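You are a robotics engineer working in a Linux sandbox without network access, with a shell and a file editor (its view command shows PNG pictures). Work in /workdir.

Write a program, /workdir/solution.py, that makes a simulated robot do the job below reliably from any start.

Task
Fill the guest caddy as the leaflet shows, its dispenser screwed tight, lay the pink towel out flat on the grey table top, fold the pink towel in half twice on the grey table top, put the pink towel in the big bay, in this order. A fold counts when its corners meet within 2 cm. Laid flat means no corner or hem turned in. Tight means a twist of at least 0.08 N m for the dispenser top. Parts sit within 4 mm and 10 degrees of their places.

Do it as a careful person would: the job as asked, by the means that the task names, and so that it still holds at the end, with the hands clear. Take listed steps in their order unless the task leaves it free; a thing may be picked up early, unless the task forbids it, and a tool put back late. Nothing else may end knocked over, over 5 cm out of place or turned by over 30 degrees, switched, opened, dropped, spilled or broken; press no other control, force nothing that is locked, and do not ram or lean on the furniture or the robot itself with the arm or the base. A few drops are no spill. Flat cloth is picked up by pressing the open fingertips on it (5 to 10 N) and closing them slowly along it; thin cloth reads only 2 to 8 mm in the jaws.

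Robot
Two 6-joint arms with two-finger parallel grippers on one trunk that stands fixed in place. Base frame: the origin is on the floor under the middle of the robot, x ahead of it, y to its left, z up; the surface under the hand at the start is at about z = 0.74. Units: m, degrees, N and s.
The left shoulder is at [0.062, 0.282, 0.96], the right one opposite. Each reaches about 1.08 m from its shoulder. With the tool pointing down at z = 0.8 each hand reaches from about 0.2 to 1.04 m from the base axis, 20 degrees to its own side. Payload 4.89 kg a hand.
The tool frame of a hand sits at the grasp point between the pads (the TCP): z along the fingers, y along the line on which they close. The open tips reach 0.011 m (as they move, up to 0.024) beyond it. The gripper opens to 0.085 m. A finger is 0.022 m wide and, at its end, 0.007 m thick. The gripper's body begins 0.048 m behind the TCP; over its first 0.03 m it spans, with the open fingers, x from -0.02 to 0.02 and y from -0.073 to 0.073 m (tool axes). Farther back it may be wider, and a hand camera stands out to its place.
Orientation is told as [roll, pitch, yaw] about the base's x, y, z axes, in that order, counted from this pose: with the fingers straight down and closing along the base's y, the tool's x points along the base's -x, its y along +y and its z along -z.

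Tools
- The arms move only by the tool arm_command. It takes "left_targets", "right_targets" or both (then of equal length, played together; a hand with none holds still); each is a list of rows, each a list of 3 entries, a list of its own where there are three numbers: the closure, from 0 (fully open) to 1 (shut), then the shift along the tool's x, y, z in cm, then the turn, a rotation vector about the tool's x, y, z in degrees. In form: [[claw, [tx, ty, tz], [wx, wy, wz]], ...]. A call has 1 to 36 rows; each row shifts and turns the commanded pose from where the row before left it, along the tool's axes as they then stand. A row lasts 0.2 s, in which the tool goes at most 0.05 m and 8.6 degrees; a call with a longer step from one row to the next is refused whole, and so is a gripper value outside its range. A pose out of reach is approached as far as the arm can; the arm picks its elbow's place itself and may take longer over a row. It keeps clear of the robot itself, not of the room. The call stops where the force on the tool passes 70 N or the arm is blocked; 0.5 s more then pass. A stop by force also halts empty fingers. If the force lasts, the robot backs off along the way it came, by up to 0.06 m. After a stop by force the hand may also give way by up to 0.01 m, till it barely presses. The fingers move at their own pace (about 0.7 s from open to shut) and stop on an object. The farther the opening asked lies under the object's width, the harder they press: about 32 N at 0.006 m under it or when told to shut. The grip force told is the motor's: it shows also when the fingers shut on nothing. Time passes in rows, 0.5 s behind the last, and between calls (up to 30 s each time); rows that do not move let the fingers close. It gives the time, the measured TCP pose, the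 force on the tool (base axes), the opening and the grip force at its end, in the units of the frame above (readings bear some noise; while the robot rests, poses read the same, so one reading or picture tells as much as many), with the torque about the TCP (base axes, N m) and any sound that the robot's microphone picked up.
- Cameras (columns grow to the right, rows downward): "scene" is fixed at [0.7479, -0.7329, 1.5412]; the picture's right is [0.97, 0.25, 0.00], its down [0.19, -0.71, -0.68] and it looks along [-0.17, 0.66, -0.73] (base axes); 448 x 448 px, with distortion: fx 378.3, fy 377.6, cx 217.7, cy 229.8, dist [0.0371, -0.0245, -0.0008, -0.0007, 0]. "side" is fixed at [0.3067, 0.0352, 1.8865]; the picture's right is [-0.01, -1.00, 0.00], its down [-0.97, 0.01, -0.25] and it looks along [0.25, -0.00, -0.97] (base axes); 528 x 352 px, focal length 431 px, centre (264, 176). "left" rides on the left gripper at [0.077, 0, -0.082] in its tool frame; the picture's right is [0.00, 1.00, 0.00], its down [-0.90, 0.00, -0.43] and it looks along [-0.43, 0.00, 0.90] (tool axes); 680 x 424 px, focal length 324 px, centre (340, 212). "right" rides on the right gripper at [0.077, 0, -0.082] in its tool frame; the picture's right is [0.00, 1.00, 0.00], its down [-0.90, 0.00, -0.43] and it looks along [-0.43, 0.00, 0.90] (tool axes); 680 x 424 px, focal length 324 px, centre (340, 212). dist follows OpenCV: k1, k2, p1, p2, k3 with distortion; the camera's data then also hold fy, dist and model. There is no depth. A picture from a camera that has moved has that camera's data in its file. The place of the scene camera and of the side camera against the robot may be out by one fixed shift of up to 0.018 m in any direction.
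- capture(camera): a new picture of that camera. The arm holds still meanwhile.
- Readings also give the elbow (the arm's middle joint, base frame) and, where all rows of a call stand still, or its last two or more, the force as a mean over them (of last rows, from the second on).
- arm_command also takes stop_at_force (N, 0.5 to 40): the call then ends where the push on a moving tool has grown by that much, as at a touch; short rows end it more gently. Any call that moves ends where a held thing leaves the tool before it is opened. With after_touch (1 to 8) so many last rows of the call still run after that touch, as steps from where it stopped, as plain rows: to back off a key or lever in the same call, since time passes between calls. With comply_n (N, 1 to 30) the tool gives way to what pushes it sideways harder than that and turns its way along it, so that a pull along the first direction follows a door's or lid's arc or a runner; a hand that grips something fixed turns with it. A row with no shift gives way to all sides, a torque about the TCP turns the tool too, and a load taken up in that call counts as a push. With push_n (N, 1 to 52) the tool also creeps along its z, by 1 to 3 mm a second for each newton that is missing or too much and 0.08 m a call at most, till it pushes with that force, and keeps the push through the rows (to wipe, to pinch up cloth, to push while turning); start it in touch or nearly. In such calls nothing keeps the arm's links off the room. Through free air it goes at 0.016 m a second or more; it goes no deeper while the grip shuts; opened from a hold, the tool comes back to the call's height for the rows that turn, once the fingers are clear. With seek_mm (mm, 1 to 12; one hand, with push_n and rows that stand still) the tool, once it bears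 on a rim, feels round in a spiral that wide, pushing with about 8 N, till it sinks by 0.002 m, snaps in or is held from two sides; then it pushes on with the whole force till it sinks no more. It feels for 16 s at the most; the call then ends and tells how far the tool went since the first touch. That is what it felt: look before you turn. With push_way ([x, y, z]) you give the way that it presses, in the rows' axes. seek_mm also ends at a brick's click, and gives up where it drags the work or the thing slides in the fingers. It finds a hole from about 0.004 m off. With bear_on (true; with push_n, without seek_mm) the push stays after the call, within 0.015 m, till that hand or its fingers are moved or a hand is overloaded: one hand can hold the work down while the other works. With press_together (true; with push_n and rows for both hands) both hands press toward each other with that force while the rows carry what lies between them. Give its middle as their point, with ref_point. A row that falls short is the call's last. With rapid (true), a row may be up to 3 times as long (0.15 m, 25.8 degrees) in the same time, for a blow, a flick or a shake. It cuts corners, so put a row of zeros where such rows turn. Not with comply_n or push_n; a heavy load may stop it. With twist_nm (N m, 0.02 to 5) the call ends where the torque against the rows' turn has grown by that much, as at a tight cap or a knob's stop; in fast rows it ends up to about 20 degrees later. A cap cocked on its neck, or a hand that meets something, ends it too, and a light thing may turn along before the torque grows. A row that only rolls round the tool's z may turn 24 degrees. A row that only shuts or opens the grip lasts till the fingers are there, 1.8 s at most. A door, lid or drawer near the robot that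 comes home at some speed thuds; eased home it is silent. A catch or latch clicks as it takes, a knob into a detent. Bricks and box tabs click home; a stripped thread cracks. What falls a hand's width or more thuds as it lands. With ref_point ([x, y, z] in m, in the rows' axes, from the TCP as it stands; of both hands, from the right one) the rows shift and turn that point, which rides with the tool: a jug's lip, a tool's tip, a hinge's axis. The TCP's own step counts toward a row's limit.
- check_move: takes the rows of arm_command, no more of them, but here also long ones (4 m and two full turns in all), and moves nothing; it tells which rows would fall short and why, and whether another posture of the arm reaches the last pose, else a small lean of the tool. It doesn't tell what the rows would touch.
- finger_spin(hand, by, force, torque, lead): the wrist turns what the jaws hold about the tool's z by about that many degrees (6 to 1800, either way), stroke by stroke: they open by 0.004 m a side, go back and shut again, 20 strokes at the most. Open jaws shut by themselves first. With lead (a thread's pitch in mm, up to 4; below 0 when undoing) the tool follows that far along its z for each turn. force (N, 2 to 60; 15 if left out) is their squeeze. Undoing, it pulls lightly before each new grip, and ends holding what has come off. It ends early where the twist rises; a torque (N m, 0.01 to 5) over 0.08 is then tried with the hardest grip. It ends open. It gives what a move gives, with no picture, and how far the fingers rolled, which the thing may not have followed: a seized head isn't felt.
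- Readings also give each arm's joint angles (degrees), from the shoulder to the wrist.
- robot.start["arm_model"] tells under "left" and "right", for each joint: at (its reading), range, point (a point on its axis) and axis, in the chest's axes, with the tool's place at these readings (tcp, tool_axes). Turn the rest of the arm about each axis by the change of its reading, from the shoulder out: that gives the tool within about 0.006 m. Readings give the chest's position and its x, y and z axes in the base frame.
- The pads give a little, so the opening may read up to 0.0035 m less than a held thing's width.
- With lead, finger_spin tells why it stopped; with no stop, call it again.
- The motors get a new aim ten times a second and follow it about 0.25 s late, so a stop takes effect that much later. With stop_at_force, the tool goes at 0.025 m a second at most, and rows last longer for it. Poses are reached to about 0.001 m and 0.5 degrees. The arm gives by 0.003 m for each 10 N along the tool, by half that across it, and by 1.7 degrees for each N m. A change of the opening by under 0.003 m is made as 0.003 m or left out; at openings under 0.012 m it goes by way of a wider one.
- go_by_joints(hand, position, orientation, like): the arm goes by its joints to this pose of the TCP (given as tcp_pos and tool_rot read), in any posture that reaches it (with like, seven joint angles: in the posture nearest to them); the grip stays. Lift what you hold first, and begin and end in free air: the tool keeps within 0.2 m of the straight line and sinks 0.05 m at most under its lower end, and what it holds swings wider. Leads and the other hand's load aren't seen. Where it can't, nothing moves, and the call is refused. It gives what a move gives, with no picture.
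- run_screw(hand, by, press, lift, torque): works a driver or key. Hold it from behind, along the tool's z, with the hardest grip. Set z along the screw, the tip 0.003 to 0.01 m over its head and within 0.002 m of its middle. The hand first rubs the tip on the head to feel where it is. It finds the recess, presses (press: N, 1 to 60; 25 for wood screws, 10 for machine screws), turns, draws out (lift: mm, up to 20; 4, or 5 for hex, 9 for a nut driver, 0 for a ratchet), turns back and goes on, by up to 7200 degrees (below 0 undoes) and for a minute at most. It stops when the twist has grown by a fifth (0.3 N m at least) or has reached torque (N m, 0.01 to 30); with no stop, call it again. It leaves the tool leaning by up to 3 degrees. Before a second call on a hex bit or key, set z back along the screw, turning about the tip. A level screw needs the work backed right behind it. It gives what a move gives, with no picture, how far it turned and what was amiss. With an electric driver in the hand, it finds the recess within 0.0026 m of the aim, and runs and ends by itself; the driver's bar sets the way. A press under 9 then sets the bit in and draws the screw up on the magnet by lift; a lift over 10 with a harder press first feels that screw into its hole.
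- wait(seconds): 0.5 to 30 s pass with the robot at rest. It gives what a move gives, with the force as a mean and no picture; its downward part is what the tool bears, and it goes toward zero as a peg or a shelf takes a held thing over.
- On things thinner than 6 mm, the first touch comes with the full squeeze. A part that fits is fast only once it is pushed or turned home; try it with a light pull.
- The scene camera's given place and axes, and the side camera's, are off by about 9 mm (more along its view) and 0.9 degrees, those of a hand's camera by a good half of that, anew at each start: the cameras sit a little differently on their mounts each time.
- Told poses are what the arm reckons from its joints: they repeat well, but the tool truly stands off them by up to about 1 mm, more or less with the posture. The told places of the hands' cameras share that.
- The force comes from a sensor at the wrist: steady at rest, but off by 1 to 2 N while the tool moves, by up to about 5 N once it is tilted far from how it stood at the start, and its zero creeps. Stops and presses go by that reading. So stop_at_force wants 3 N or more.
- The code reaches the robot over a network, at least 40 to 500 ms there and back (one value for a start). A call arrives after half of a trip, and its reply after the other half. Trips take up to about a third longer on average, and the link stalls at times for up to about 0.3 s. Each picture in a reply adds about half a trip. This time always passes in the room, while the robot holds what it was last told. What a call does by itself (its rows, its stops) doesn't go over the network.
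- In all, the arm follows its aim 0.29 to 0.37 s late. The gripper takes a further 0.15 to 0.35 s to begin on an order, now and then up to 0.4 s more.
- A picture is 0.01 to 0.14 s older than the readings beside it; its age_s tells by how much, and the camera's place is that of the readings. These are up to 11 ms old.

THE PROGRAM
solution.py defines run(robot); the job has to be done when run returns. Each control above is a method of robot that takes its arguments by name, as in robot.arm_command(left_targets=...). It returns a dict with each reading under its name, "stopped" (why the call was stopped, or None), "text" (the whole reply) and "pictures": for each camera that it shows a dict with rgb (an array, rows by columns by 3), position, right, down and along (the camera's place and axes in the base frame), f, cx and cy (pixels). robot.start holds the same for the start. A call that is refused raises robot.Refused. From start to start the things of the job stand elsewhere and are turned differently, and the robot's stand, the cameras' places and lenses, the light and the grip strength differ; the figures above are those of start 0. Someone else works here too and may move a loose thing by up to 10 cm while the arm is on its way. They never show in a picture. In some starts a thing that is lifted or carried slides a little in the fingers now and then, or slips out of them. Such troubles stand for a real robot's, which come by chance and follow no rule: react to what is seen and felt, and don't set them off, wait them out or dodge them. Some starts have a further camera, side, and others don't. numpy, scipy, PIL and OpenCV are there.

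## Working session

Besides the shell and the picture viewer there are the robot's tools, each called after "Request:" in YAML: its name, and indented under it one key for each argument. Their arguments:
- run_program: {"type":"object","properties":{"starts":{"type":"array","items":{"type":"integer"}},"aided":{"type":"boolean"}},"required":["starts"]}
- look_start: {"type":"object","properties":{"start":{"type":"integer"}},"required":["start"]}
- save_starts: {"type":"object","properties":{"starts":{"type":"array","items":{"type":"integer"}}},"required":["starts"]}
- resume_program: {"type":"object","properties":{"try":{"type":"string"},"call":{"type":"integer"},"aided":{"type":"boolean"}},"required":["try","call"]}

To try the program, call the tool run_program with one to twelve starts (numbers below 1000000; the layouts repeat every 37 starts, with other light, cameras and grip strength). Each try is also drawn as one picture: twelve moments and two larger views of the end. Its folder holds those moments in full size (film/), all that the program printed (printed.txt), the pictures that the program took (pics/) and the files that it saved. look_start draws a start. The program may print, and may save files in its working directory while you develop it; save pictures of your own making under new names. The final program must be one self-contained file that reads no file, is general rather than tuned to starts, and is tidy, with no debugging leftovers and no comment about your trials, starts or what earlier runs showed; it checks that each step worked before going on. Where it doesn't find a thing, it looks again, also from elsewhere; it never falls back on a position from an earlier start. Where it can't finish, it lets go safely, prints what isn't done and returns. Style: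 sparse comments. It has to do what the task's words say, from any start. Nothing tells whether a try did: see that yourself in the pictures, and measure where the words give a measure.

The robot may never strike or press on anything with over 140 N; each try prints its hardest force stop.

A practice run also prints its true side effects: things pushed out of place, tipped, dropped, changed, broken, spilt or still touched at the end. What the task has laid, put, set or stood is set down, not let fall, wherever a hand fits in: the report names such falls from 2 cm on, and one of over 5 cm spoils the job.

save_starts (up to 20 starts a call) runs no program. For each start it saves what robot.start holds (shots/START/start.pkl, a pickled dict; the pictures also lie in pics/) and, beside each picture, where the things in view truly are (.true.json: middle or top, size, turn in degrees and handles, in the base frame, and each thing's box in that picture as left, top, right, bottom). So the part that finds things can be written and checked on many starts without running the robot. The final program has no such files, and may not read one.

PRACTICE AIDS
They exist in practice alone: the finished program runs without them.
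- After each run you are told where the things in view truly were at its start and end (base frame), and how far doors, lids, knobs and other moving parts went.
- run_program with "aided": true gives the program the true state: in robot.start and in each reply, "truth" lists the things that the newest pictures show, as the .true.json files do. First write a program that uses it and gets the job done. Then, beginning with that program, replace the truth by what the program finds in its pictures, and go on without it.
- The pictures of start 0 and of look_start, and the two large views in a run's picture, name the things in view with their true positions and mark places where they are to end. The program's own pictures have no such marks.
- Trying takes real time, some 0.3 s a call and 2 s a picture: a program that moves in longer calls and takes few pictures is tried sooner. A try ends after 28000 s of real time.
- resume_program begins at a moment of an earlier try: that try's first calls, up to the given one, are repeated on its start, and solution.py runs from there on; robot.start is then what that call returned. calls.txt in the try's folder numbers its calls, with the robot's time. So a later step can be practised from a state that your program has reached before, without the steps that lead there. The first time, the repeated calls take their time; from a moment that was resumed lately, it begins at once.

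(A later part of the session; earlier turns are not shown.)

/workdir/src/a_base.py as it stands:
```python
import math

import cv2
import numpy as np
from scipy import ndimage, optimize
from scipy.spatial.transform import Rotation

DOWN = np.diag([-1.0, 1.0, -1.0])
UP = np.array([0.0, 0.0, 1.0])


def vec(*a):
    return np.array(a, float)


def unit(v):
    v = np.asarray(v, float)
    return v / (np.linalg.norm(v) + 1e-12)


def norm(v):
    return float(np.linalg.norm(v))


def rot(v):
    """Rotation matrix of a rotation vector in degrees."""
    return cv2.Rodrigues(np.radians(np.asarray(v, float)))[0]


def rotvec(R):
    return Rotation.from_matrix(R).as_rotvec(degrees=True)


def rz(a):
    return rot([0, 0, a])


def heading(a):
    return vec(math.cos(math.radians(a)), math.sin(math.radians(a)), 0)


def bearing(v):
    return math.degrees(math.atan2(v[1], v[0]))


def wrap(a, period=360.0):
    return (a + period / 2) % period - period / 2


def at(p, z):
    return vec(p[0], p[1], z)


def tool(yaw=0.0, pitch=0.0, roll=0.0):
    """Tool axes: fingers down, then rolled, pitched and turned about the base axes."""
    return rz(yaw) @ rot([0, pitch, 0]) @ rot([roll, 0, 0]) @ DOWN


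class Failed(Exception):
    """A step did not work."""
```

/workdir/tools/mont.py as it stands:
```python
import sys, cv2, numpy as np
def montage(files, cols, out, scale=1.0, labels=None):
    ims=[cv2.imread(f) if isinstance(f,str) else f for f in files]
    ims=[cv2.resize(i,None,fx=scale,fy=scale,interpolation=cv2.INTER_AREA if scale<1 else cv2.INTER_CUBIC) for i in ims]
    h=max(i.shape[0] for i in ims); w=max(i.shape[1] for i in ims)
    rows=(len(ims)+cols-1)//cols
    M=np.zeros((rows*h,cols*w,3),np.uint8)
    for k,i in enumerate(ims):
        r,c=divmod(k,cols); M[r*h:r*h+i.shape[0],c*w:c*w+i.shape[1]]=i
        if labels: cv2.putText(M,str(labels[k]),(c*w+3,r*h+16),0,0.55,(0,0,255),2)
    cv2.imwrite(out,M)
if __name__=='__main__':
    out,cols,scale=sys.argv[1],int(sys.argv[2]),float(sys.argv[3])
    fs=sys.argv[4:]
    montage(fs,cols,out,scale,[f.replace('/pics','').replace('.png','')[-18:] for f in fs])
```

View /workdir/v/a.png

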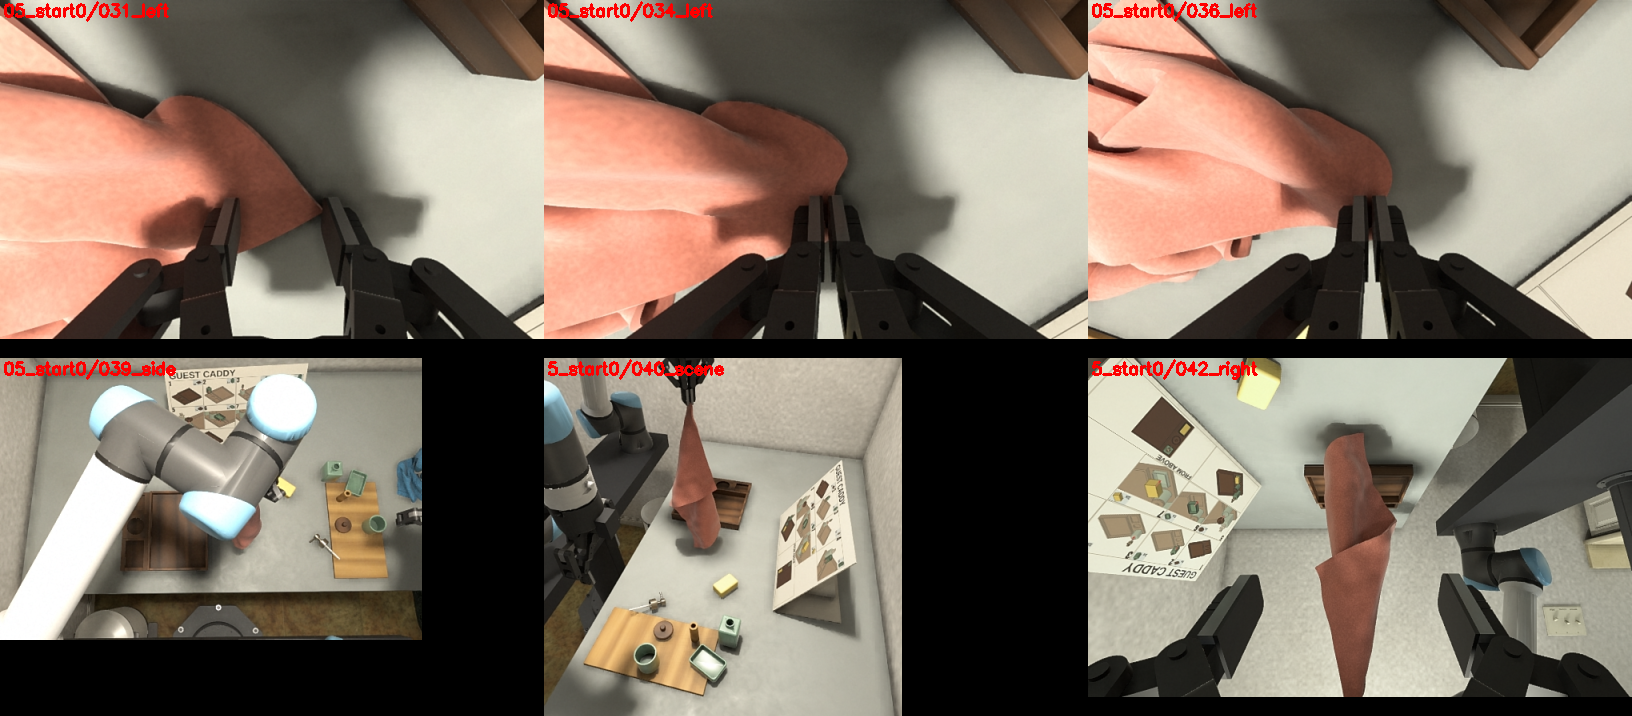

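```bash
cd /workdir; cat > src/b_arm.py <<'E'


def tip_reach(gap):
    """How far the finger tips stand beyond the TCP at an opening."""
    return float(np.interp(gap, [0, 0.021, 0.0425, 0.059, 0.072, 0.0852], [0.0244, 0.0246, 0.0227, 0.0193, 0.016, 0.0114]))


def claw_for(gap):
    return float(np.clip(1 - gap / 0.0852, 0, 1))


class Hand:
    """Latest readings and the kinematics of one arm."""

    def __init__(self, side, start):
        self.side = side
        self.sign = 1 if side == 'left' else -1
        self.claw = 0.0
        model = start['arm_model'][side]
        chest, axes = vec(*start['chest position']), np.array(start['chest axes']).T
        used = [k for k, a in enumerate(model['axis']) if norm(a) > 0.5]
        self.used = used
        self.q0 = np.array(model['at'])[used]
        self.limits = np.array(model['range'])[used]
        self.points = np.array(model['point'])[used] @ axes.T + chest
        self.axes = np.array([unit(axes @ model['axis'][k]) for k in used])
        self.read(start)
        self.p0, self.R0 = self.p, self.R

    def read(self, reply):
        s = self.side
        roll, pitch, yaw = reply[s + '_tool_rot']
        self.p, self.R = vec(*reply[s + '_tcp_pos']), tool(yaw, pitch, roll)
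        self.force = vec(*reply.get(s + '_mean force', reply[s + '_ft_force']))
        self.torque = vec(*reply[s + '_torque'])
        self.gap = reply[s + '_finger_gap']
        self.q = np.array(reply[s + '_joint angles'])[self.used]

    def chain(self, q):
        R, t = np.eye(3), np.zeros(3)
        points, axes = [], []
        for a, c, dq in zip(self.axes, self.points, q - self.q0):
            points.append(R @ c + t)
            axes.append(R @ a)
            J = rot(a * dq)
            R, t = R @ J, R @ (c - J @ c) + t
        return R @ self.p0 + t, R @ self.R0, np.array(points), np.array(axes)

    def solve(self, p, R, q=None):
        """Joint angles for a pose, followed on from q; None where there are none."""
        q = (self.q if q is None else q).copy()
        for _ in range(40):
            pk, Rk, points, axes = self.chain(q)
            e = np.r_[p - pk, 0.3 * np.radians(rotvec(R @ Rk.T))]
            if norm(e) < 2e-4:
                return q
            J = np.c_[np.cross(axes, pk - points), 0.3 * axes].T
            dq = np.degrees(J.T @ np.linalg.solve(J @ J.T + 1e-4 * np.eye(6), e))
            q += dq * min(1, 25 / (np.abs(dq).max() + 1e-9))
        return None


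class Body:
    """Both arms: turns lists of way points (position, axes, claw) into rows."""

    def __init__(self, robot):
        self.robot = robot
        self.left, self.right = Hand('left', robot.start), Hand('right', robot.start)
        self.reply = robot.start

    def call(self, name, **args):
        self.reply = getattr(self.robot, name)(**args)
        self.left.read(self.reply)
        self.right.read(self.reply)
        return self.reply

    def rows(self, paths, step, turn):
        state = {h: (h.p, h.R, h.claw) for h in paths}
        rows = {h: [] for h in paths}
        for k in range(len(next(iter(paths.values())))):
            legs, n = {}, 1
            for h, path in paths.items():
                p, R, claw = state[h]
                goal = tuple(path[k]) + (None,) * (3 - len(path[k]))
                state[h] = tuple(old if new is None else new for old, new in zip(state[h], goal))
                legs[h] = (state[h][0] - p, R, rotvec(R.T @ state[h][1]))
                n = max(n, math.ceil(norm(legs[h][0]) / step), math.ceil(norm(legs[h][2]) / turn))
            for h, (shift, R, spin) in legs.items():
                for _ in range(n):
                    rows[h].append([float(state[h][2]), (R.T @ shift * 100 / n).tolist(), (spin / n).tolist()])
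                    R = R @ rot(spin / n)
        return rows

    def play(self, paths, step=0.048, turn=8.4, **options):
        """Run way points for one or both hands; returns why it stopped, or None."""
        rows = self.rows(paths, step, turn)
        for k in range(0, len(next(iter(rows.values()))), 36):
            part = {h.side + '_targets': r[k:k + 36] for h, r in rows.items()}
            reply = self.call('arm_command', **part, **options)
            for h, r in rows.items():
                h.claw = r[k:k + 36][-1][0]
            if reply['stopped']:
                return reply['stopped']
        return None

    def go(self, hand, *path, **options):
        return self.play({hand: path}, **options)
E
cat > src/x_dbg.py <<'E'

import time
def truth_of(r):
    return {t['name']:t for t in r['truth']}
def show(B,tag,*hs):
    for h in hs or (B.left,B.right):
        print(tag,h.side,'t',B.reply['time_s'],np.round(h.p,4),B.reply[h.side+'_tool_rot'],'F',h.force,'gap',h.gap,(B.reply['stopped'] or '')[:70], 'wall %.0f'%(time.time()-T0))
T0=time.time()
def towel(B,cam='scene'):
    t=truth_of(B.robot.capture(camera=cam)).get('pink towel')
    if t is None: return towel(B,'side')
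    c=np.array(t['own_corners']); print('  towel',t['own_corners'],t['lies_open'],t['top_z'],'sides',np.round([norm(c[i]-c[i-1]) for i in range(4)],3)); return c
E
cat > src/e1.py <<'E'

TZ=0.74
def pinch(B,h,tip,inward,gap=0.042,depth=0.02):
    g=tip+inward*depth
    yaw=wrap(bearing(inward)+90,180)
    R=tool(yaw); c=claw_for(gap)
    B.go(h,(at(g,max(0.86,h.p[2]-0.1)),R,c),(at(g,TZ+tip_reach(gap)+0.008),))
    B.go(h,*([(None,None,c)]*3+[(None,None,k) for k in np.linspace(c,1,8)[1:]]+[(None,None,1)]*2),push_n=7); show(B,'pinch',h)
def run(robot):
    B=Body(robot); L,R=B.left,B.right
    T=truth_of(robot.start); tx,ty,_=T['grey table top']['top']
    xc,yc=tx-0.2,ty-0.0625
    c=np.array(T['pink towel']['own_corners']); m=vec(*T['pink towel']['centre'])
    k=np.argmax([norm((p-m)[:2])-(p[2]-0.74)*3 for p in c]); print('first',k,c)
    pinch(B,L,at(c[k],TZ),unit(at(m-c[k],0)))
    B.play({L:[(at(L.p,0.9),),(vec(xc,yc-0.1,1.28),tool(0))],R:[(vec(xc,yc-0.4,1.1),),(vec(xc,yc-0.45,1.1),)]},step=0.04); show(B,'up',L)
    B.go(L,(vec(xc,yc-0.1,1.255),),(vec(xc,yc+0.16,1.02),),(vec(xc,yc+0.22,1.02),),step=0.035); show(B,'laid',L)
    B.go(R,(vec(xc,yc-0.12,1.0),tool(0,15)))
    c=towel(B,'right'); o=(k+2)%4
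    pinch(B,R,at(c[o],TZ),unit(at(L.p-c[o],0)))
    B.play({L:[(vec(xc+0.05,yc+0.23,1.06),tool(0))],R:[(vec(xc+0.05,yc-0.2,1.06),tool(0))]},step=0.035); show(B,'diag')
    c=towel(B)
    for w in (0.44,0.46,0.47):
        B.play({L:[(vec(xc+0.05,yc+w/2,1.06),),(None,),(None,)],R:[(vec(xc+0.05,yc-w/2,1.06),),(None,),(None,)]}); show(B,'stretch')
        if abs(L.force[1]-R.force[1])>5: break
    c=towel(B)
    pl,pr=L.p,R.p
    B.play({h:[(vec(xc+0.08,p[1],1.0),),(vec(xc-0.08,p[1],0.84),),(vec(xc-0.12,p[1],0.83),)] for h,p in ((L,pl),(R,pr))},step=0.03); show(B,'laid')
    B.go(R,(vec(xc-0.12,yc-0.17,0.78),),(None,None,0.4),(vec(xc-0.05,yc-0.1,1.0),tool(0,15)))
    c=towel(B,'right')
    a,b=(k+1)%4,(k+3)%4
    n=a if c[a][1]>c[b][1] else b
    # short edge neighbour with the right hand
    B.go(L,(vec(xc-0.13,yc+0.2,0.83),))
    pinch(B,R,at(c[n],TZ),vec(-1,0,0))
    w=0.22
    B.play({L:[(vec(xc+0.05,yc+0.2,0.95),tool(0)),(vec(xc+0.12,yc+w/2,1.22),)],R:[(vec(xc+0.05,yc-0.01,0.95),tool(0)),(vec(xc+0.12,yc-w/2,1.22),)]},step=0.035); show(B,'edge')
    for w in (0.23,0.24,0.25,0.26,0.27):
        B.play({L:[(vec(xc+0.12,yc+w/2,1.22),),(None,),(None,)],R:[(vec(xc+0.12,yc-w/2,1.22),),(None,),(None,)]}); show(B,'stretch')
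        if abs(L.force[1]-R.force[1])>4: break
    c=towel(B)
    pl,pr=L.p,R.p
    B.play({h:[(vec(xc+0.18,p[1],1.19),),(vec(xc-0.17,p[1],0.80),),(vec(xc-0.19,p[1],0.768),)] for h,p in ((L,pl),(R,pr))},step=0.03); show(B,'laid')
    c=towel(B)
    B.play({h:[(None,None,0.5),(at(h.p,0.85),),(vec(xc,yc+h.sign*0.2,1.1),tool(0,15))] for h in (L,R)})
    towel(B,'left'); towel(B,'right')
E
cat src/a_base.py src/b_arm.py src/x_dbg.py src/e1.py > solution.py
```

```text
(no output)
```

Request:
run_program:
  starts: [16,17,26,27]
  aided: true

```text
start 16: the program ran to its end; ended at 68 s after 28 calls; force stops 0; side effects: none; picture: runs/006_start16/film.png
truly, at the start (base frame, m): square dispenser bottle middle [0.677, -0.445, 0.785], turned -70.0 degrees; round guest jar middle [0.439, -0.494, 0.779], turned 90.0 degrees; wooden jar lid middle [0.48, -0.404, 0.763], turned -134.0 degrees; oblong soap holder middle [0.372, -0.62, 0.751], turned -75.0 degrees; yellow guest soap middle [0.342, -0.426, 0.764], turned -107.0 degrees; dispenser top middle [0.569, -0.371, 0.774], turned 16.0 degrees; pink towel middle [0.477, -0.157, 0.76], its own corners [[0.499, -0.278, 0.744], [0.577, -0.151, 0.759], [0.609, -0.058, 0.744], [0.458, -0.243, 0.797]], 31% lying open; grey table top top [0.645, -0.1, 0.74], turned -90.0 degrees; big bay top [0.445, 0.136, 0.746], turned -90.0 degrees; caddy leaflet middle [0.743, -0.09, 0.873], turned -88.0 degrees; guest caddy middle [0.445, 0.18, 0.755], turned -90.0 degrees; guest set board middle [0.434, -0.449, 0.782], turned -90.0 degrees
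truly, at the end (base frame, m): square dispenser bottle middle [0.677, -0.445, 0.785], turned -70.0 degrees; round guest jar middle [0.439, -0.494, 0.779], turned 90.0 degrees; wooden jar lid middle [0.48, -0.404, 0.763], turned -134.0 degrees; oblong soap holder middle [0.372, -0.62, 0.751], turned -75.0 degrees; yellow guest soap middle [0.342, -0.426, 0.764], turned -107.0 degrees; dispenser top middle [0.569, -0.371, 0.774], turned 16.0 degrees; pink towel middle [0.422, -0.195, 0.746], its own corners [[0.628, -0.319, 0.753], [0.532, -0.117, 0.743], [0.236, -0.053, 0.747], [0.229, -0.323, 0.739]], 78% lying open; grey table top top [0.645, -0.1, 0.74], turned -90.0 degrees; big bay top [0.445, 0.124, 0.746], turned -92.0 degrees; guest set board middle [0.434, -0.449, 0.782], turned -90.0 degrees; guest caddy middle [0.447, 0.168, 0.755], turned -92.0 degrees; caddy leaflet middle [0.743, -0.09, 0.873], turned -88.0 degrees
4], [0.552, 0.13, 0.807]] 0.3 1.045 sides [0.372 0.181 0.32  0.243]
stretch left t 31.9 [0.4949 0.0574 1.0593] [0.0, -0.2, -0.2] F [ 0.65 -0.46 -0.27] gap 0.0027  wall 164
stretch right t 31.9 [ 0.495  -0.3823  1.0593] [-0.2, 0.2, -0.1] F [ 0.97 -1.48  0.1 ] gap 0.0  wall 164
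stretch left t 33.4 [0.4948 0.0677 1.06  ] [0.0, -0.2, -0.3] F [-0.15 -0.18 -0.09] gap 0.0027  wall 173
stretch right t 33.4 [ 0.4951 -0.3921  1.0604] [-0.2, 0.2, -0.1] F [ 1.14 -0.46  0.67] gap 0.0  wall 173
stretch left t 34.8 [0.4956 0.0728 1.0596] [0.0, -0.2, -0.2] F [ 0.07 -0.75 -0.34] gap 0.0027  wall 183
stretch right t 34.8 [ 0.4952 -0.3981  1.0595] [-0.2, 0.2, -0.1] F [ 1.23 -0.15  0.47] gap 0.0  wall 183
  towel [[0.491, -0.231, 0.743], [0.443, -0.056, 0.743], [0.49, 0.074, 1.033], [0.576, 0.11, 0.806]] 0.3 1.045 sides [0.357 0.181 0.321 0.245]
laid left t 38.8 [0.3238 0.0724 0.8311] [0.0, -0.2, -0.2] F [-0.1 -0.5  0.6] gap 0.0027  wall 204
laid right t 38.8 [ 0.3253 -0.3975  0.8293] [-0.1, 0.0, -0.1] F [ 2.2 -1.5  0.6] gap 0.0  wall 204
  towel [[0.491, -0.23, 0.743], [0.443, -0.058, 0.743], [0.319, 0.073, 0.805], [0.54, 0.094, 0.799]] 0.45 0.816 sides [0.332 0.179 0.191 0.222]
pinch right t 51.0 [0.5196 0.0933 0.7753] [-0.4, -0.1, -90.0] F [-3.13 -2.95  8.03] gap 0.0049  wall 273
edge left t 55.8 [ 0.5657 -0.0555  1.219 ] [-0.9, 0.3, -0.1] F [ -1.2 -14.3  -0.2] gap 0.0027  wall 294
edge right t 55.8 [ 0.5613 -0.2697  1.2184] [1.4, -0.4, 0.1] F [ 2.  12.6 -0.8] gap 0.0046  wall 294
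stretch left t 57.2 [ 0.5649 -0.0514  1.2199] [-1.7, 0.4, -0.2] F [ -0.77 -24.26  -0.76] gap 0.003  wall 299
stretch right t 57.2 [ 0.5652 -0.274   1.2201] [2.2, -0.4, 0.1] F [ 1.92 23.52  0.35] gap 0.0049  wall 299
  towel [[0.651, -0.301, 0.891], [0.568, -0.142, 0.837], [0.56, -0.051, 1.193], [0.54, -0.274, 1.232]] 0.13 1.232 sides [0.36  0.187 0.368 0.227]
laid left t 62.7 [ 0.2773 -0.0426  0.8037] [-2.2, 0.2, -0.3] F [ -1.9 -29.5   2. ] gap 0.0034  wall 321
laid right t 62.7 [ 0.2871 -0.2879  0.8119] [2.1, -0.5, -0.8] F [ 3.1 28.1 -0.6] gap 0.0106  wall 321
  towel [[0.627, -0.319, 0.752], [0.534, -0.117, 0.743], [0.273, -0.043, 0.777], [0.268, -0.28, 0.825]] 0.69 0.825 sides [0.368 0.223 0.273 0.242]
  towel [[0.628, -0.319, 0.753], [0.532, -0.117, 0.743], [0.236, -0.053, 0.747], [0.229, -0.323, 0.739]] 0.78 0.772 sides [0.399 0.224 0.303 0.27 ]
  towel [[0.628, -0.319, 0.753], [0.532, -0.117, 0.743], [0.236, -0.053, 0.747], [0.229, -0.323, 0.739]] 0.78 0.772 sides [0.399 0.224 0.303 0.27 ]

start 17: the program ran to its end; ended at 57 s after 28 calls; force stops 1, the hardest at 70 N; side effects: guest towel is still touched; picture: runs/006_start17/film.png
truly, at the start (base frame, m): square dispenser bottle middle [0.724, -0.418, 0.765], turned -95.0 degrees; round guest jar middle [0.5, -0.495, 0.779], turned 90.0 degrees; wooden jar lid middle [0.505, -0.405, 0.763], turned 90.0 degrees; oblong soap holder middle [0.47, -0.654, 0.751], turned 77.0 degrees; yellow guest soap middle [0.37, -0.403, 0.764], turned -51.0 degrees; dispenser top middle [0.696, -0.515, 0.754], turned -3.0 degrees; pink towel middle [0.528, -0.225, 0.759], its own corners [[0.567, -0.34, 0.745], [0.612, -0.237, 0.751], [0.643, -0.104, 0.743], [0.534, -0.307, 0.8]],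 30% lying open; grey table top top [0.695, -0.1, 0.74], turned -90.0 degrees; big bay top [0.495, 0.136, 0.746], turned -90.0 degrees; guest caddy middle [0.495, 0.18, 0.755], turned -90.0 degrees; guest set board middle [0.495, -0.45, 0.782], turned -90.0 degrees; blue t-shirt middle [0.683, -0.706, 0.772], its own corners (two of the hem, then the upper outer ends) [[0.604, -0.71, 0.741], [0.676, -0.702, 0.741], [0.732, -0.804, 0.741], [0.628, -0.629, 0.741]], the middle of its top edge [0.767, -0.729, 0.745], 21% lying open
truly, at the end (base frame, m): square dispenser bottle middle [0.724, -0.418, 0.765], turned -95.0 degrees; round guest jar middle [0.5, -0.495, 0.779], turned 90.0 degrees; wooden jar lid middle [0.505, -0.405, 0.763], turned 90.0 degrees; oblong soap holder middle [0.47, -0.654, 0.751], turned 77.0 degrees; yellow guest soap middle [0.369, -0.399, 0.764], turned -52.0 degrees; dispenser top middle [0.696, -0.515, 0.754], turned 8.0 degrees; pink towel middle [0.444, -0.187, 0.748], its own corners [[0.482, -0.257, 0.743], [0.674, -0.144, 0.743], [0.318, -0.058, 0.771], [0.264, -0.272, 0.699]], 65% lying open; grey table top top [0.695, -0.1, 0.74], turned -90.0 degrees; big bay top [0.496, 0.138, 0.746], turned -90.0 degrees; guest set board middle [0.495, -0.45, 0.782], turned -90.0 degrees; guest caddy middle [0.496, 0.182, 0.755], turned -90.0 degrees
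069, 1.035], [0.607, 0.077, 0.805]] 0.32 1.045 sides [0.297 0.101 0.335 0.239]
stretch left t 24.5 [0.5448 0.0567 1.06  ] [0.1, 0.0, -0.1] F [ 0.49  0.15 -0.37] gap 0.0027  wall 129
stretch right t 24.5 [ 0.5446 -0.3826  1.0595] [0.0, -0.2, 0.1] F [ 0.35 -0.19  0.23] gap 0.0  wall 129
stretch left t 26.0 [0.5451 0.0677 1.0603] [0.1, 0.0, -0.1] F [ 0.4   0.01 -0.14] gap 0.0027  wall 136
stretch right t 26.0 [ 0.5453 -0.3929  1.0602] [0.0, -0.2, 0.1] F [ 0.03 -0.06  0.26] gap 0.0  wall 136
stretch left t 27.4 [0.5451 0.0727 1.0596] [0.1, 0.0, -0.1] F [ 0.35 -0.27 -0.41] gap 0.0027  wall 142
stretch right t 27.4 [ 0.5446 -0.3968  1.0601] [0.0, -0.2, 0.1] F [-0.14  0.15  0.23] gap 0.0  wall 142
  towel [[0.495, -0.191, 0.745], [0.526, -0.095, 0.743], [0.542, 0.073, 1.034], [0.607, 0.078, 0.803]] 0.32 1.045 sides [0.297 0.101 0.336 0.24 ]
laid left t 31.0 [0.3749 0.0712 0.8301] [0.1, 0.0, 0.0] F [ 1.1  0.7 -0.1] gap 0.0027  wall 164
laid right t 31.0 [ 0.3758 -0.3967  0.8294] [0.0, -0.3, 0.1] F [ 0.2 -0.3  0.1] gap 0.0  wall 164
  towel [[0.495, -0.191, 0.745], [0.526, -0.095, 0.743], [0.372, 0.072, 0.804], [0.599, 0.011, 0.787]] 0.41 0.815 sides [0.231 0.101 0.235 0.236]
pinch right t 41.3 [0.5786 0.0112 0.7752] [0.3, 0.0, -90.1] F [-1.75 -2.69  7.96] gap 0.0107  wall 221
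edge left t 46.2 [ 0.6135 -0.0542  1.2204] [-0.3, 0.0, -0.2] F [-0.5 -5.9  0.1] gap 0.0027  wall 239
edge right t 46.2 [ 0.6174 -0.2708  1.2178] [0.3, 0.4, 0.1] F [ 1.   6.1 -0.5] gap 0.0101  wall 239
stretch left t 47.6 [ 0.6143 -0.0505  1.2205] [-0.9, 0.0, -0.5] F [ -1.81 -15.33   0.35] gap 0.0032  wall 243
stretch right t 47.6 [ 0.6157 -0.2749  1.2202] [0.7, 0.4, -0.1] F [ 2.38 14.78 -0.85] gap 0.0107  wall 243
  towel [[0.516, -0.245, 0.881], [0.617, -0.122, 0.806], [0.611, -0.05, 1.195], [0.626, -0.273, 1.195]] 0.1 1.228 sides [0.334 0.176 0.396 0.224]
laid left t 53.3 [ 0.3084 -0.0497  0.7708] [-1.7, -0.2, -0.7] F [ -1.9 -24.7   5. ] gap 0.0036  wall 264
laid right t 53.3 [ 0.3069 -0.2807  0.7686] [1.1, 0.3, -0.5] F [ 4.2 25.5  1.7] gap 0.0115  wall 264
  towel [[0.482, -0.257, 0.742], [0.674, -0.143, 0.743], [0.305, -0.05, 0.746], [0.315, -0.277, 0.743]] 0.64 0.787 sides [0.168 0.223 0.381 0.227]
  towel [[0.482, -0.257, 0.743], [0.674, -0.144, 0.743], [0.318, -0.058, 0.771], [0.263, -0.272, 0.7]] 0.65 0.786 sides [0.224 0.223 0.367 0.232]
  towel [[0.482, -0.257, 0.743], [0.674, -0.144, 0.743], [0.318, -0.058, 0.771], [0.265, -0.272, 0.699]] 0.65 0.786 sides [0.222 0.223 0.367 0.232]

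start 26: the program ran to its end; ended at 73 s after 32 calls; force stops 0; side effects: none; picture: runs/006_start26/film.png
truly, at the start (base frame, m): square dispenser bottle middle [0.329, -0.481, 0.794], turned 95.0 degrees; round guest jar middle [0.45, -0.495, 0.779], turned 90.0 degrees; wooden jar lid middle [0.464, -0.409, 0.763], turned -39.0 degrees; oblong soap holder middle [0.407, -0.654, 0.751], turned 2.0 degrees; yellow guest soap middle [0.583, -0.377, 0.764], turned -152.0 degrees; dispenser top middle [0.597, -0.57, 0.756], turned -4.0 degrees; pink towel middle [0.416, -0.178, 0.761], its own corners [[0.434, -0.3, 0.746], [0.493, -0.201, 0.75], [0.553, -0.082, 0.743], [0.395, -0.265, 0.799]], 30% lying open; grey table top top [0.645, -0.1, 0.74], turned -90.0 degrees; big bay top [0.445, 0.136, 0.746], turned -90.0 degrees; caddy leaflet middle [0.764, -0.096, 0.873], turned -85.0 degrees; guest caddy middle [0.445, 0.18, 0.755], turned -90.0 degrees; guest set board middle [0.445, -0.45, 0.782], turned -90.0 degrees
truly, at the end (base frame, m): square dispenser bottle middle [0.329, -0.481, 0.794], turned 95.0 degrees; round guest jar middle [0.45, -0.495, 0.779], turned 90.0 degrees; wooden jar lid middle [0.464, -0.409, 0.763], turned -39.0 degrees; oblong soap holder middle [0.407, -0.654, 0.751], turned 2.0 degrees; yellow guest soap middle [0.583, -0.377, 0.764], turned -152.0 degrees; dispenser top middle [0.597, -0.57, 0.756], turned -4.0 degrees; pink towel middle [0.334, -0.314, 0.763], its own corners [[0.429, -0.25, 0.743], [0.283, -0.289, 0.789], [0.302, -0.207, 0.768], [0.37, -0.362, 0.777]], 27% lying open; grey table top top [0.645, -0.1, 0.74], turned -90.0 degrees; big bay top [0.445, 0.136, 0.746], turned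 -90.0 degrees; guest set board middle [0.445, -0.45, 0.782], turned -90.0 degrees; guest caddy middle [0.445, 0.18, 0.755], turned -90.0 degrees; caddy leaflet middle [0.764, -0.096, 0.873], turned -85.0 degrees
99 sides [0.075 0.115 0.133 0.248]
laid left t 34.3 [0.3248 0.0737 0.8291] [-0.2, -0.1, 0.0] F [0.1 0.  0.4] gap 0.0  wall 130
laid right t 34.3 [ 0.3255 -0.398   0.8291] [0.3, 0.1, 0.1] F [0.6 0.1 0.3] gap 0.0  wall 130
  towel [[0.434, -0.3, 0.746], [0.493, -0.201, 0.75], [0.553, -0.082, 0.743], [0.395, -0.265, 0.799]] 0.3 0.799 sides [0.075 0.115 0.133 0.248]
pinch right t 48.3 [ 0.4727 -0.2008  0.7731] [0.1, 0.0, -90.0] F [-0.76  0.87  6.95] gap 0.0082  wall 203
edge left t 53.4 [ 0.5635 -0.053   1.2198] [0.3, -0.2, 0.0] F [ 0.1 -0.1  0.1] gap 0.0  wall 241
edge right t 53.4 [ 0.5663 -0.2717  1.217 ] [-0.1, 0.1, -0.2] F [ 0.1  0.7 -1.1] gap 0.0062  wall 241
stretch left t 55.0 [ 0.5661 -0.0479  1.221 ] [0.2, -0.1, 0.0] F [-0.32  0.16  0.46] gap 0.0  wall 253
stretch right t 55.0 [ 0.5654 -0.2778  1.2206] [-0.1, 0.1, -0.2] F [ 0.13  0.53 -1.03] gap 0.0062  wall 253
stretch left t 56.7 [ 0.565  -0.0423  1.2195] [0.2, -0.2, 0.0] F [-0.15  0.14  0.19] gap 0.0  wall 264
stretch right t 56.7 [ 0.5652 -0.282   1.2202] [-0.1, 0.1, 0.1] F [ 0.18  0.21 -0.22] gap 0.0062  wall 264
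stretch left t 58.4 [ 0.5652 -0.0381  1.2193] [0.2, -0.2, 0.0] F [ 0.   -0.15  0.19] gap 0.0  wall 275
stretch right t 58.4 [ 0.5653 -0.2877  1.22  ] [-0.1, 0.1, 0.1] F [ 0.42  0.66 -0.25] gap 0.0062  wall 275
stretch left t 60.1 [ 0.5649 -0.0325  1.2202] [0.2, -0.2, 0.0] F [0.   0.11 0.37] gap 0.0  wall 287
stretch right t 60.1 [ 0.5645 -0.293   1.2195] [-0.1, 0.1, 0.1] F [ 0.47  0.7  -0.93] gap 0.0062  wall 287
stretch left t 61.8 [ 0.5649 -0.0271  1.2202] [0.2, -0.2, 0.0] F [0.03 0.13 0.46] gap 0.0  wall 298
stretch right t 61.8 [ 0.5653 -0.2969  1.2199] [-0.1, 0.1, 0.1] F [ 0.13  0.84 -0.65] gap 0.0062  wall 298
  towel [[0.613, -0.261, 1.035], [0.57, -0.291, 1.191], [0.576, -0.252, 1.102], [0.615, -0.332, 1.118]] 0.16 1.214 sides [0.109 0.165 0.097 0.09 ]
laid left t 67.7 [ 0.2747 -0.0275  0.8002] [0.3, -0.2, 0.0] F [-0.5  0.3  0.3] gap 0.0  wall 334
laid right t 67.7 [ 0.2853 -0.2964  0.8126] [-0.1, 0.2, -0.1] F [ 0.3 -0.5  0.5] gap 0.0062  wall 334
  towel [[0.429, -0.251, 0.743], [0.29, -0.291, 0.783], [0.314, -0.209, 0.757], [0.357, -0.355, 0.798]] 0.26 0.813 sides [0.138 0.15  0.089 0.158]
  towel [[0.429, -0.25, 0.743], [0.283, -0.289, 0.789], [0.302, -0.207, 0.768], [0.37, -0.362, 0.777]] 0.27 0.813 sides [0.131 0.158 0.087 0.169]
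  towel [[0.429, -0.25, 0.743], [0.283, -0.289, 0.789], [0.302, -0.207, 0.768], [0.37, -0.362, 0.777]] 0.27 0.813 sides [0.131 0.158 0.087 0.169]

start 27: the program ran to its end; ended at 56 s after 28 calls; force stops 0; side effects: guest towel is still touched; picture: runs/006_start27/film.png
truly, at the start (base frame, m): square dispenser bottle middle [0.615, -0.616, 0.768], turned -84.0 degrees; round guest jar middle [0.527, -0.498, 0.779], turned 93.0 degrees; wooden jar lid middle [0.528, -0.408, 0.763], turned 93.0 degrees; oblong soap holder middle [0.649, -0.349, 0.758], turned 30.0 degrees; yellow guest soap middle [0.344, -0.408, 0.761], turned -9.0 degrees; dispenser top middle [0.692, -0.511, 0.762], turned -54.0 degrees; pink towel middle [0.513, -0.234, 0.759], its own corners [[0.543, -0.357, 0.746], [0.634, -0.242, 0.743], [0.63, -0.112, 0.746], [0.504, -0.318, 0.795]], 33% lying open; grey table top top [0.695, -0.1, 0.74], turned -90.0 degrees; big bay top [0.495, 0.136, 0.746], turned -90.0 degrees; caddy leaflet middle [0.864, -0.122, 0.873], turned -96.0 degrees; guest caddy middle [0.495, 0.18, 0.755], turned -90.0 degrees; guest set board middle [0.52, -0.453, 0.782], turned -87.0 degrees
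truly, at the end (base frame, m): square dispenser bottle middle [0.615, -0.616, 0.768], turned -84.0 degrees; round guest jar middle [0.527, -0.498, 0.779], turned 93.0 degrees; wooden jar lid middle [0.528, -0.408, 0.763], turned 93.0 degrees; oblong soap holder middle [0.649, -0.349, 0.758], turned 30.0 degrees; yellow guest soap middle [0.344, -0.408, 0.761], turned -9.0 degrees; dispenser top middle [0.692, -0.511, 0.762], turned -54.0 degrees; pink towel middle [0.351, -0.225, 0.754], its own corners [[0.439, -0.324, 0.744], [0.423, -0.286, 0.765], [0.311, -0.061, 0.752], [0.292, -0.241, 0.668]], 28% lying open; grey table top top [0.695, -0.1, 0.74], turned -90.0 degrees; big bay top [0.495, 0.136, 0.746], turned -90.0 degrees; guest set board middle [0.52, -0.453, 0.782], turned -87.0 degrees; guest caddy middle [0.495, 0.18, 0.755], turned -90.0 degrees
, 1.034], [0.612, 0.068, 0.804]] 0.32 1.043 sides [0.287 0.092 0.338 0.241]
stretch left t 21.9 [0.5456 0.0574 1.0601] [-0.1, 0.0, 0.0] F [ 0.41  0.43 -0.56] gap 0.0028  wall 115
stretch right t 21.9 [ 0.5449 -0.3819  1.0605] [0.1, 0.3, 0.0] F [-0.24 -0.09 -0.6 ] gap 0.0  wall 115
stretch left t 23.2 [0.5438 0.0673 1.06  ] [-0.1, 0.0, 0.0] F [ 0.67  0.38 -0.87] gap 0.0028  wall 121
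stretch right t 23.2 [ 0.545  -0.3931  1.0593] [0.1, 0.3, 0.0] F [-0.23  0.02 -0.24] gap 0.0  wall 121
stretch left t 24.6 [0.5456 0.0721 1.0598] [-0.1, 0.0, 0.1] F [ 0.67  0.3  -0.81] gap 0.0028  wall 127
stretch right t 24.6 [ 0.5451 -0.3964  1.0604] [0.1, 0.3, 0.0] F [-0.15  0.13 -0.35] gap 0.0  wall 127
  towel [[0.497, -0.188, 0.746], [0.529, -0.102, 0.743], [0.541, 0.073, 1.033], [0.615, 0.067, 0.804]] 0.32 1.043 sides [0.287 0.092 0.339 0.241]
laid left t 28.0 [0.3756 0.0731 0.8299] [-0.1, 0.0, 0.1] F [ 0.7 -0.2 -0.6] gap 0.0028  wall 147
laid right t 28.0 [ 0.3762 -0.3965  0.8285] [0.3, 0.0, 0.0] F [ 0.  -0.1 -0.3] gap 0.0  wall 147
  towel [[0.497, -0.188, 0.746], [0.529, -0.102, 0.743], [0.372, 0.074, 0.804], [0.599, 0.011, 0.794]] 0.4 0.813 sides [0.229 0.092 0.244 0.236]
pinch right t 40.5 [0.5798 0.0112 0.7755] [-0.3, 0.5, -90.1] F [-3.38 -1.8   7.45] gap 0.0081  wall 212
edge left t 45.9 [ 0.6153 -0.0553  1.2197] [-0.2, 0.0, -0.2] F [-1.2 -6.4 -0.4] gap 0.0028  wall 236
edge right t 45.9 [ 0.6116 -0.2688  1.2204] [0.0, -0.5, -0.1] F [ 1.4  7.  -1. ] gap 0.004  wall 236
stretch left t 47.2 [ 0.6132 -0.0509  1.2202] [-0.7, 0.0, -0.5] F [ -1.61 -16.23  -0.66] gap 0.0031  wall 241
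stretch right t 47.2 [ 0.6151 -0.2744  1.2199] [0.7, -0.5, -0.4] F [ 2.04 16.22 -0.9 ] gap 0.0053  wall 241
  towel [[0.579, -0.289, 0.964], [0.587, -0.263, 1.044], [0.61, -0.051, 1.194], [0.629, -0.274, 1.193]] 0.16 1.226 sides [0.235 0.084 0.261 0.224]
laid left t 52.7 [ 0.3081 -0.0499  0.7728] [-1.7, -0.5, -0.6] F [ -1.6 -26.1   7. ] gap 0.0037  wall 262
laid right t 52.7 [ 0.3076 -0.2826  0.7722] [1.4, -0.9, -0.9] F [ 5.  26.5  9.5] gap 0.0071  wall 262
  towel [[0.449, -0.315, 0.744], [0.424, -0.282, 0.765], [0.305, -0.05, 0.746], [0.313, -0.283, 0.749]] 0.27 0.805 sides [0.14  0.046 0.261 0.233]
  towel [[0.439, -0.324, 0.744], [0.423, -0.286, 0.765], [0.311, -0.061, 0.752], [0.286, -0.241, 0.667]] 0.28 0.807 sides [0.19  0.046 0.252 0.201]
  towel [[0.439, -0.324, 0.744], [0.423, -0.286, 0.765], [0.311, -0.061, 0.752], [0.283, -0.241, 0.668]] 0.29 0.807 sides [0.192 0.046 0.252 0.201]
```

```bash
cd /workdir; for R in $(ls -d runs/* | tail -4); do echo $R; stat -c '%y' $R/solution.py; grep -E "towel|pinch|Error" $R/printed.txt | cut -c1-190; done
```

```text
runs/006_start16
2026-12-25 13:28:18.105090001 +0000
pinch left t 11.8 [ 0.5931 -0.0709  0.7678] [0.1, -0.2, -53.0] F [-0.43 -0.3   6.84] gap 0.0072  wall 58
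  towel [[0.5, -0.238, 0.747], [0.459, -0.172, 0.792], [0.465, -0.225, 1.182], [0.517, -0.259, 0.95]] 0.12 1.193 sides [0.205 0.09  0.394 0.24 ]
pinch right t 27.2 [ 0.4395 -0.3321  0.9934] [-0.1, 12.6, -0.1] F [ 1.06 -0.74  0.45] gap 0.0  wall 135
  towel [[0.491, -0.231, 0.743], [0.443, -0.056, 0.743], [0.49, 0.068, 1.034], [0.552, 0.13, 0.807]] 0.3 1.045 sides [0.372 0.181 0.32  0.243]
  towel [[0.491, -0.231, 0.743], [0.443, -0.056, 0.743], [0.49, 0.074, 1.033], [0.576, 0.11, 0.806]] 0.3 1.045 sides [0.357 0.181 0.321 0.245]
  towel [[0.491, -0.23, 0.743], [0.443, -0.058, 0.743], [0.319, 0.073, 0.805], [0.54, 0.094, 0.799]] 0.45 0.816 sides [0.332 0.179 0.191 0.222]
pinch right t 51.0 [0.5196 0.0933 0.7753] [-0.4, -0.1, -90.0] F [-3.13 -2.95  8.03] gap 0.0049  wall 273
  towel [[0.651, -0.301, 0.891], [0.568, -0.142, 0.837], [0.56, -0.051, 1.193], [0.54, -0.274, 1.232]] 0.13 1.232 sides [0.36  0.187 0.368 0.227]
  towel [[0.627, -0.319, 0.752], [0.534, -0.117, 0.743], [0.273, -0.043, 0.777], [0.268, -0.28, 0.825]] 0.69 0.825 sides [0.368 0.223 0.273 0.242]
  towel [[0.628, -0.319, 0.753], [0.532, -0.117, 0.743], [0.236, -0.053, 0.747], [0.229, -0.323, 0.739]] 0.78 0.772 sides [0.399 0.224 0.303 0.27 ]
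  towel [[0.628, -0.319, 0.753], [0.532, -0.117, 0.743], [0.236, -0.053, 0.747], [0.229, -0.323, 0.739]] 0.78 0.772 sides [0.399 0.224 0.303 0.27 ]
runs/006_start17
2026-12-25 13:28:18.274442302 +0000
pinch left t 10.6 [ 0.6293 -0.1194  0.7665] [0.0, -0.1, -43.4] F [-0.4  -0.64  6.63] gap 0.0027  wall 53
  towel [[0.55, -0.336, 0.746], [0.528, -0.18, 0.745], [0.528, -0.218, 1.142], [0.589, -0.177, 0.917]] 0.13 1.153 sides [0.237 0.158 0.399 0.237]
pinch right t 20.1 [ 0.4968 -0.3256  1.0094] [0.0, 12.8, 0.4] F [-0.3 -0.1  0. ] gap 0.0424  wall 107
  towel [[0.495, -0.191, 0.745], [0.526, -0.095, 0.743], [0.541, 0.069, 1.035], [0.607, 0.077, 0.805]] 0.32 1.045 sides [0.297 0.101 0.335 0.239]
  towel [[0.495, -0.191, 0.745], [0.526, -0.095, 0.743], [0.542, 0.073, 1.034], [0.607, 0.078, 0.803]] 0.32 1.045 sides [0.297 0.101 0.336 0.24 ]
  towel [[0.495, -0.191, 0.745], [0.526, -0.095, 0.743], [0.372, 0.072, 0.804], [0.599, 0.011, 0.787]] 0.41 0.815 sides [0.231 0.101 0.235 0.236]
pinch right t 41.3 [0.5786 0.0112 0.7752] [0.3, 0.0, -90.1] F [-1.75 -2.69  7.96] gap 0.0107  wall 221
  towel [[0.516, -0.245, 0.881], [0.617, -0.122, 0.806], [0.611, -0.05, 1.195], [0.626, -0.273, 1.195]] 0.1 1.228 sides [0.334 0.176 0.396 0.224]
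  towel [[0.482, -0.257, 0.742], [0.674, -0.143, 0.743], [0.305, -0.05, 0.746], [0.315, -0.277, 0.743]] 0.64 0.787 sides [0.168 0.223 0.381 0.227]
  towel [[0.482, -0.257, 0.743], [0.674, -0.144, 0.743], [0.318, -0.058, 0.771], [0.263, -0.272, 0.7]] 0.65 0.786 sides [0.224 0.223 0.367 0.232]
  towel [[0.482, -0.257, 0.743], [0.674, -0.144, 0.743], [0.318, -0.058, 0.771], [0.265, -0.272, 0.699]] 0.65 0.786 sides [0.222 0.223 0.367 0.232]
runs/006_start26
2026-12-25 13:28:14.397260919 +0000
pinch left t 4.2 [ 0.5526 -0.0311  0.9291] [-0.1, -0.1, -46.5] F [-0.03  0.14  0.24] gap 0.0425  wall 16
  towel [[0.434, -0.3, 0.746], [0.493, -0.201, 0.75], [0.553, -0.082, 0.743], [0.395, -0.265, 0.799]] 0.3 0.799 sides [0.075 0.115 0.133 0.248]
pinch right t 21.2 [ 0.4388 -0.3147  0.9572] [-0.4, 9.2, -5.7] F [0.22 0.11 0.15] gap 0.0  wall 79
  towel [[0.434, -0.3, 0.746], [0.493, -0.201, 0.75], [0.553, -0.082, 0.743], [0.395, -0.265, 0.799]] 0.3 0.799 sides [0.075 0.115 0.133 0.248]
  towel [[0.434, -0.3, 0.746], [0.493, -0.201, 0.75], [0.553, -0.082, 0.743], [0.395, -0.265, 0.799]] 0.3 0.799 sides [0.075 0.115 0.133 0.248]
  towel [[0.434, -0.3, 0.746], [0.493, -0.201, 0.75], [0.553, -0.082, 0.743], [0.395, -0.265, 0.799]] 0.3 0.799 sides [0.075 0.115 0.133 0.248]
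pinch right t 48.3 [ 0.4727 -0.2008  0.7731] [0.1, 0.0, -90.0] F [-0.76  0.87  6.95] gap 0.0082  wall 203
  towel [[0.613, -0.261, 1.035], [0.57, -0.291, 1.191], [0.576, -0.252, 1.102], [0.615, -0.332, 1.118]] 0.16 1.214 sides [0.109 0.165 0.097 0.09 ]
  towel [[0.429, -0.251, 0.743], [0.29, -0.291, 0.783], [0.314, -0.209, 0.757], [0.357, -0.355, 0.798]] 0.26 0.813 sides [0.138 0.15  0.089 0.158]
  towel [[0.429, -0.25, 0.743], [0.283, -0.289, 0.789], [0.302, -0.207, 0.768], [0.37, -0.362, 0.777]] 0.27 0.813 sides [0.131 0.158 0.087 0.169]
  towel [[0.429, -0.25, 0.743], [0.283, -0.289, 0.789], [0.302, -0.207, 0.768], [0.37, -0.362, 0.777]] 0.27 0.813 sides [0.131 0.158 0.087 0.169]
runs/006_start27
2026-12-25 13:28:21.614226740 +0000
pinch left t 7.8 [ 0.6161 -0.1272  0.7679] [0.0, -0.2, -44.0] F [-0.55 -0.41  6.64] gap 0.0028  wall 41
  towel [[0.522, -0.346, 0.745], [0.52, -0.184, 0.744], [0.526, -0.221, 1.139], [0.585, -0.195, 0.911]] 0.13 1.149 sides [0.233 0.162 0.397 0.237]
pinch right t 17.8 [ 0.4944 -0.327   1.0118] [-0.1, 12.9, 0.0] F [ 0.2 -0.3 -0.1] gap 0.0425  wall 93
  towel [[0.497, -0.188, 0.746], [0.529, -0.102, 0.743], [0.541, 0.069, 1.034], [0.612, 0.068, 0.804]] 0.32 1.043 sides [0.287 0.092 0.338 0.241]
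  towel [[0.497, -0.188, 0.746], [0.529, -0.102, 0.743], [0.541, 0.073, 1.033], [0.615, 0.067, 0.804]] 0.32 1.043 sides [0.287 0.092 0.339 0.241]
  towel [[0.497, -0.188, 0.746], [0.529, -0.102, 0.743], [0.372, 0.074, 0.804], [0.599, 0.011, 0.794]] 0.4 0.813 sides [0.229 0.092 0.244 0.236]
pinch right t 40.5 [0.5798 0.0112 0.7755] [-0.3, 0.5, -90.1] F [-3.38 -1.8   7.45] gap 0.0081  wall 212
  towel [[0.579, -0.289, 0.964], [0.587, -0.263, 1.044], [0.61, -0.051, 1.194], [0.629, -0.274, 1.193]] 0.16 1.226 sides [0.235 0.084 0.261 0.224]
  towel [[0.449, -0.315, 0.744], [0.424, -0.282, 0.765], [0.305, -0.05, 0.746], [0.313, -0.283, 0.749]] 0.27 0.805 sides [0.14  0.046 0.261 0.233]
  towel [[0.439, -0.324, 0.744], [0.423, -0.286, 0.765], [0.311, -0.061, 0.752], [0.286, -0.241, 0.667]] 0.28 0.807 sides [0.19  0.046 0.252 0.201]
  towel [[0.439, -0.324, 0.744], [0.423, -0.286, 0.765], [0.311, -0.061, 0.752], [0.283, -0.241, 0.668]] 0.29 0.807 sides [0.192 0.046 0.252 0.201]
```

```bash
cd /workdir; cat runs/006_start17/calls.txt | cut -c1-220 | grep -v "s arm_command$" | head; ls runs/006_start16/pics/*.png runs/006_start16/film | tr '\n' ' '; python3 tools/mont.py v/a.png 4 0.75 $(ls runs/006_start16/pics/*.png | tail -8) $(ls runs/006_start17/pics/*.png | tail -8)
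```

```text
6 17.2 s capture
10 23.1 s capture
14 27.5 s capture
17 32.5 s capture
23 47.8 s capture
25 53.4 s capture
27 56.8 s capture
28 57.1 s capture
runs/006_start16/pics/000_left.png runs/006_start16/pics/000_right.png runs/006_start16/pics/000_scene.png runs/006_start16/pics/000_side.png runs/006_start16/pics/008_right.png runs/006_start16/pics/014_scene.png runs/006_start16/pics/018_scene.png runs/006_start16/pics/022_right.png runs/006_start16/pics/030_scene.png runs/006_start16/pics/033_scene.png runs/006_start16/pics/035_left.png runs/006_start16/pics/036_right.png  runs/006_start16/film: 00_0s.png 01_12s.png 02_17s.png 03_30s.png 04_30s.png 05_35s.png 06_42s.png 07_47s.png 08_56s.png 09_63s.png 10_63s.png 11_68s.png 
```

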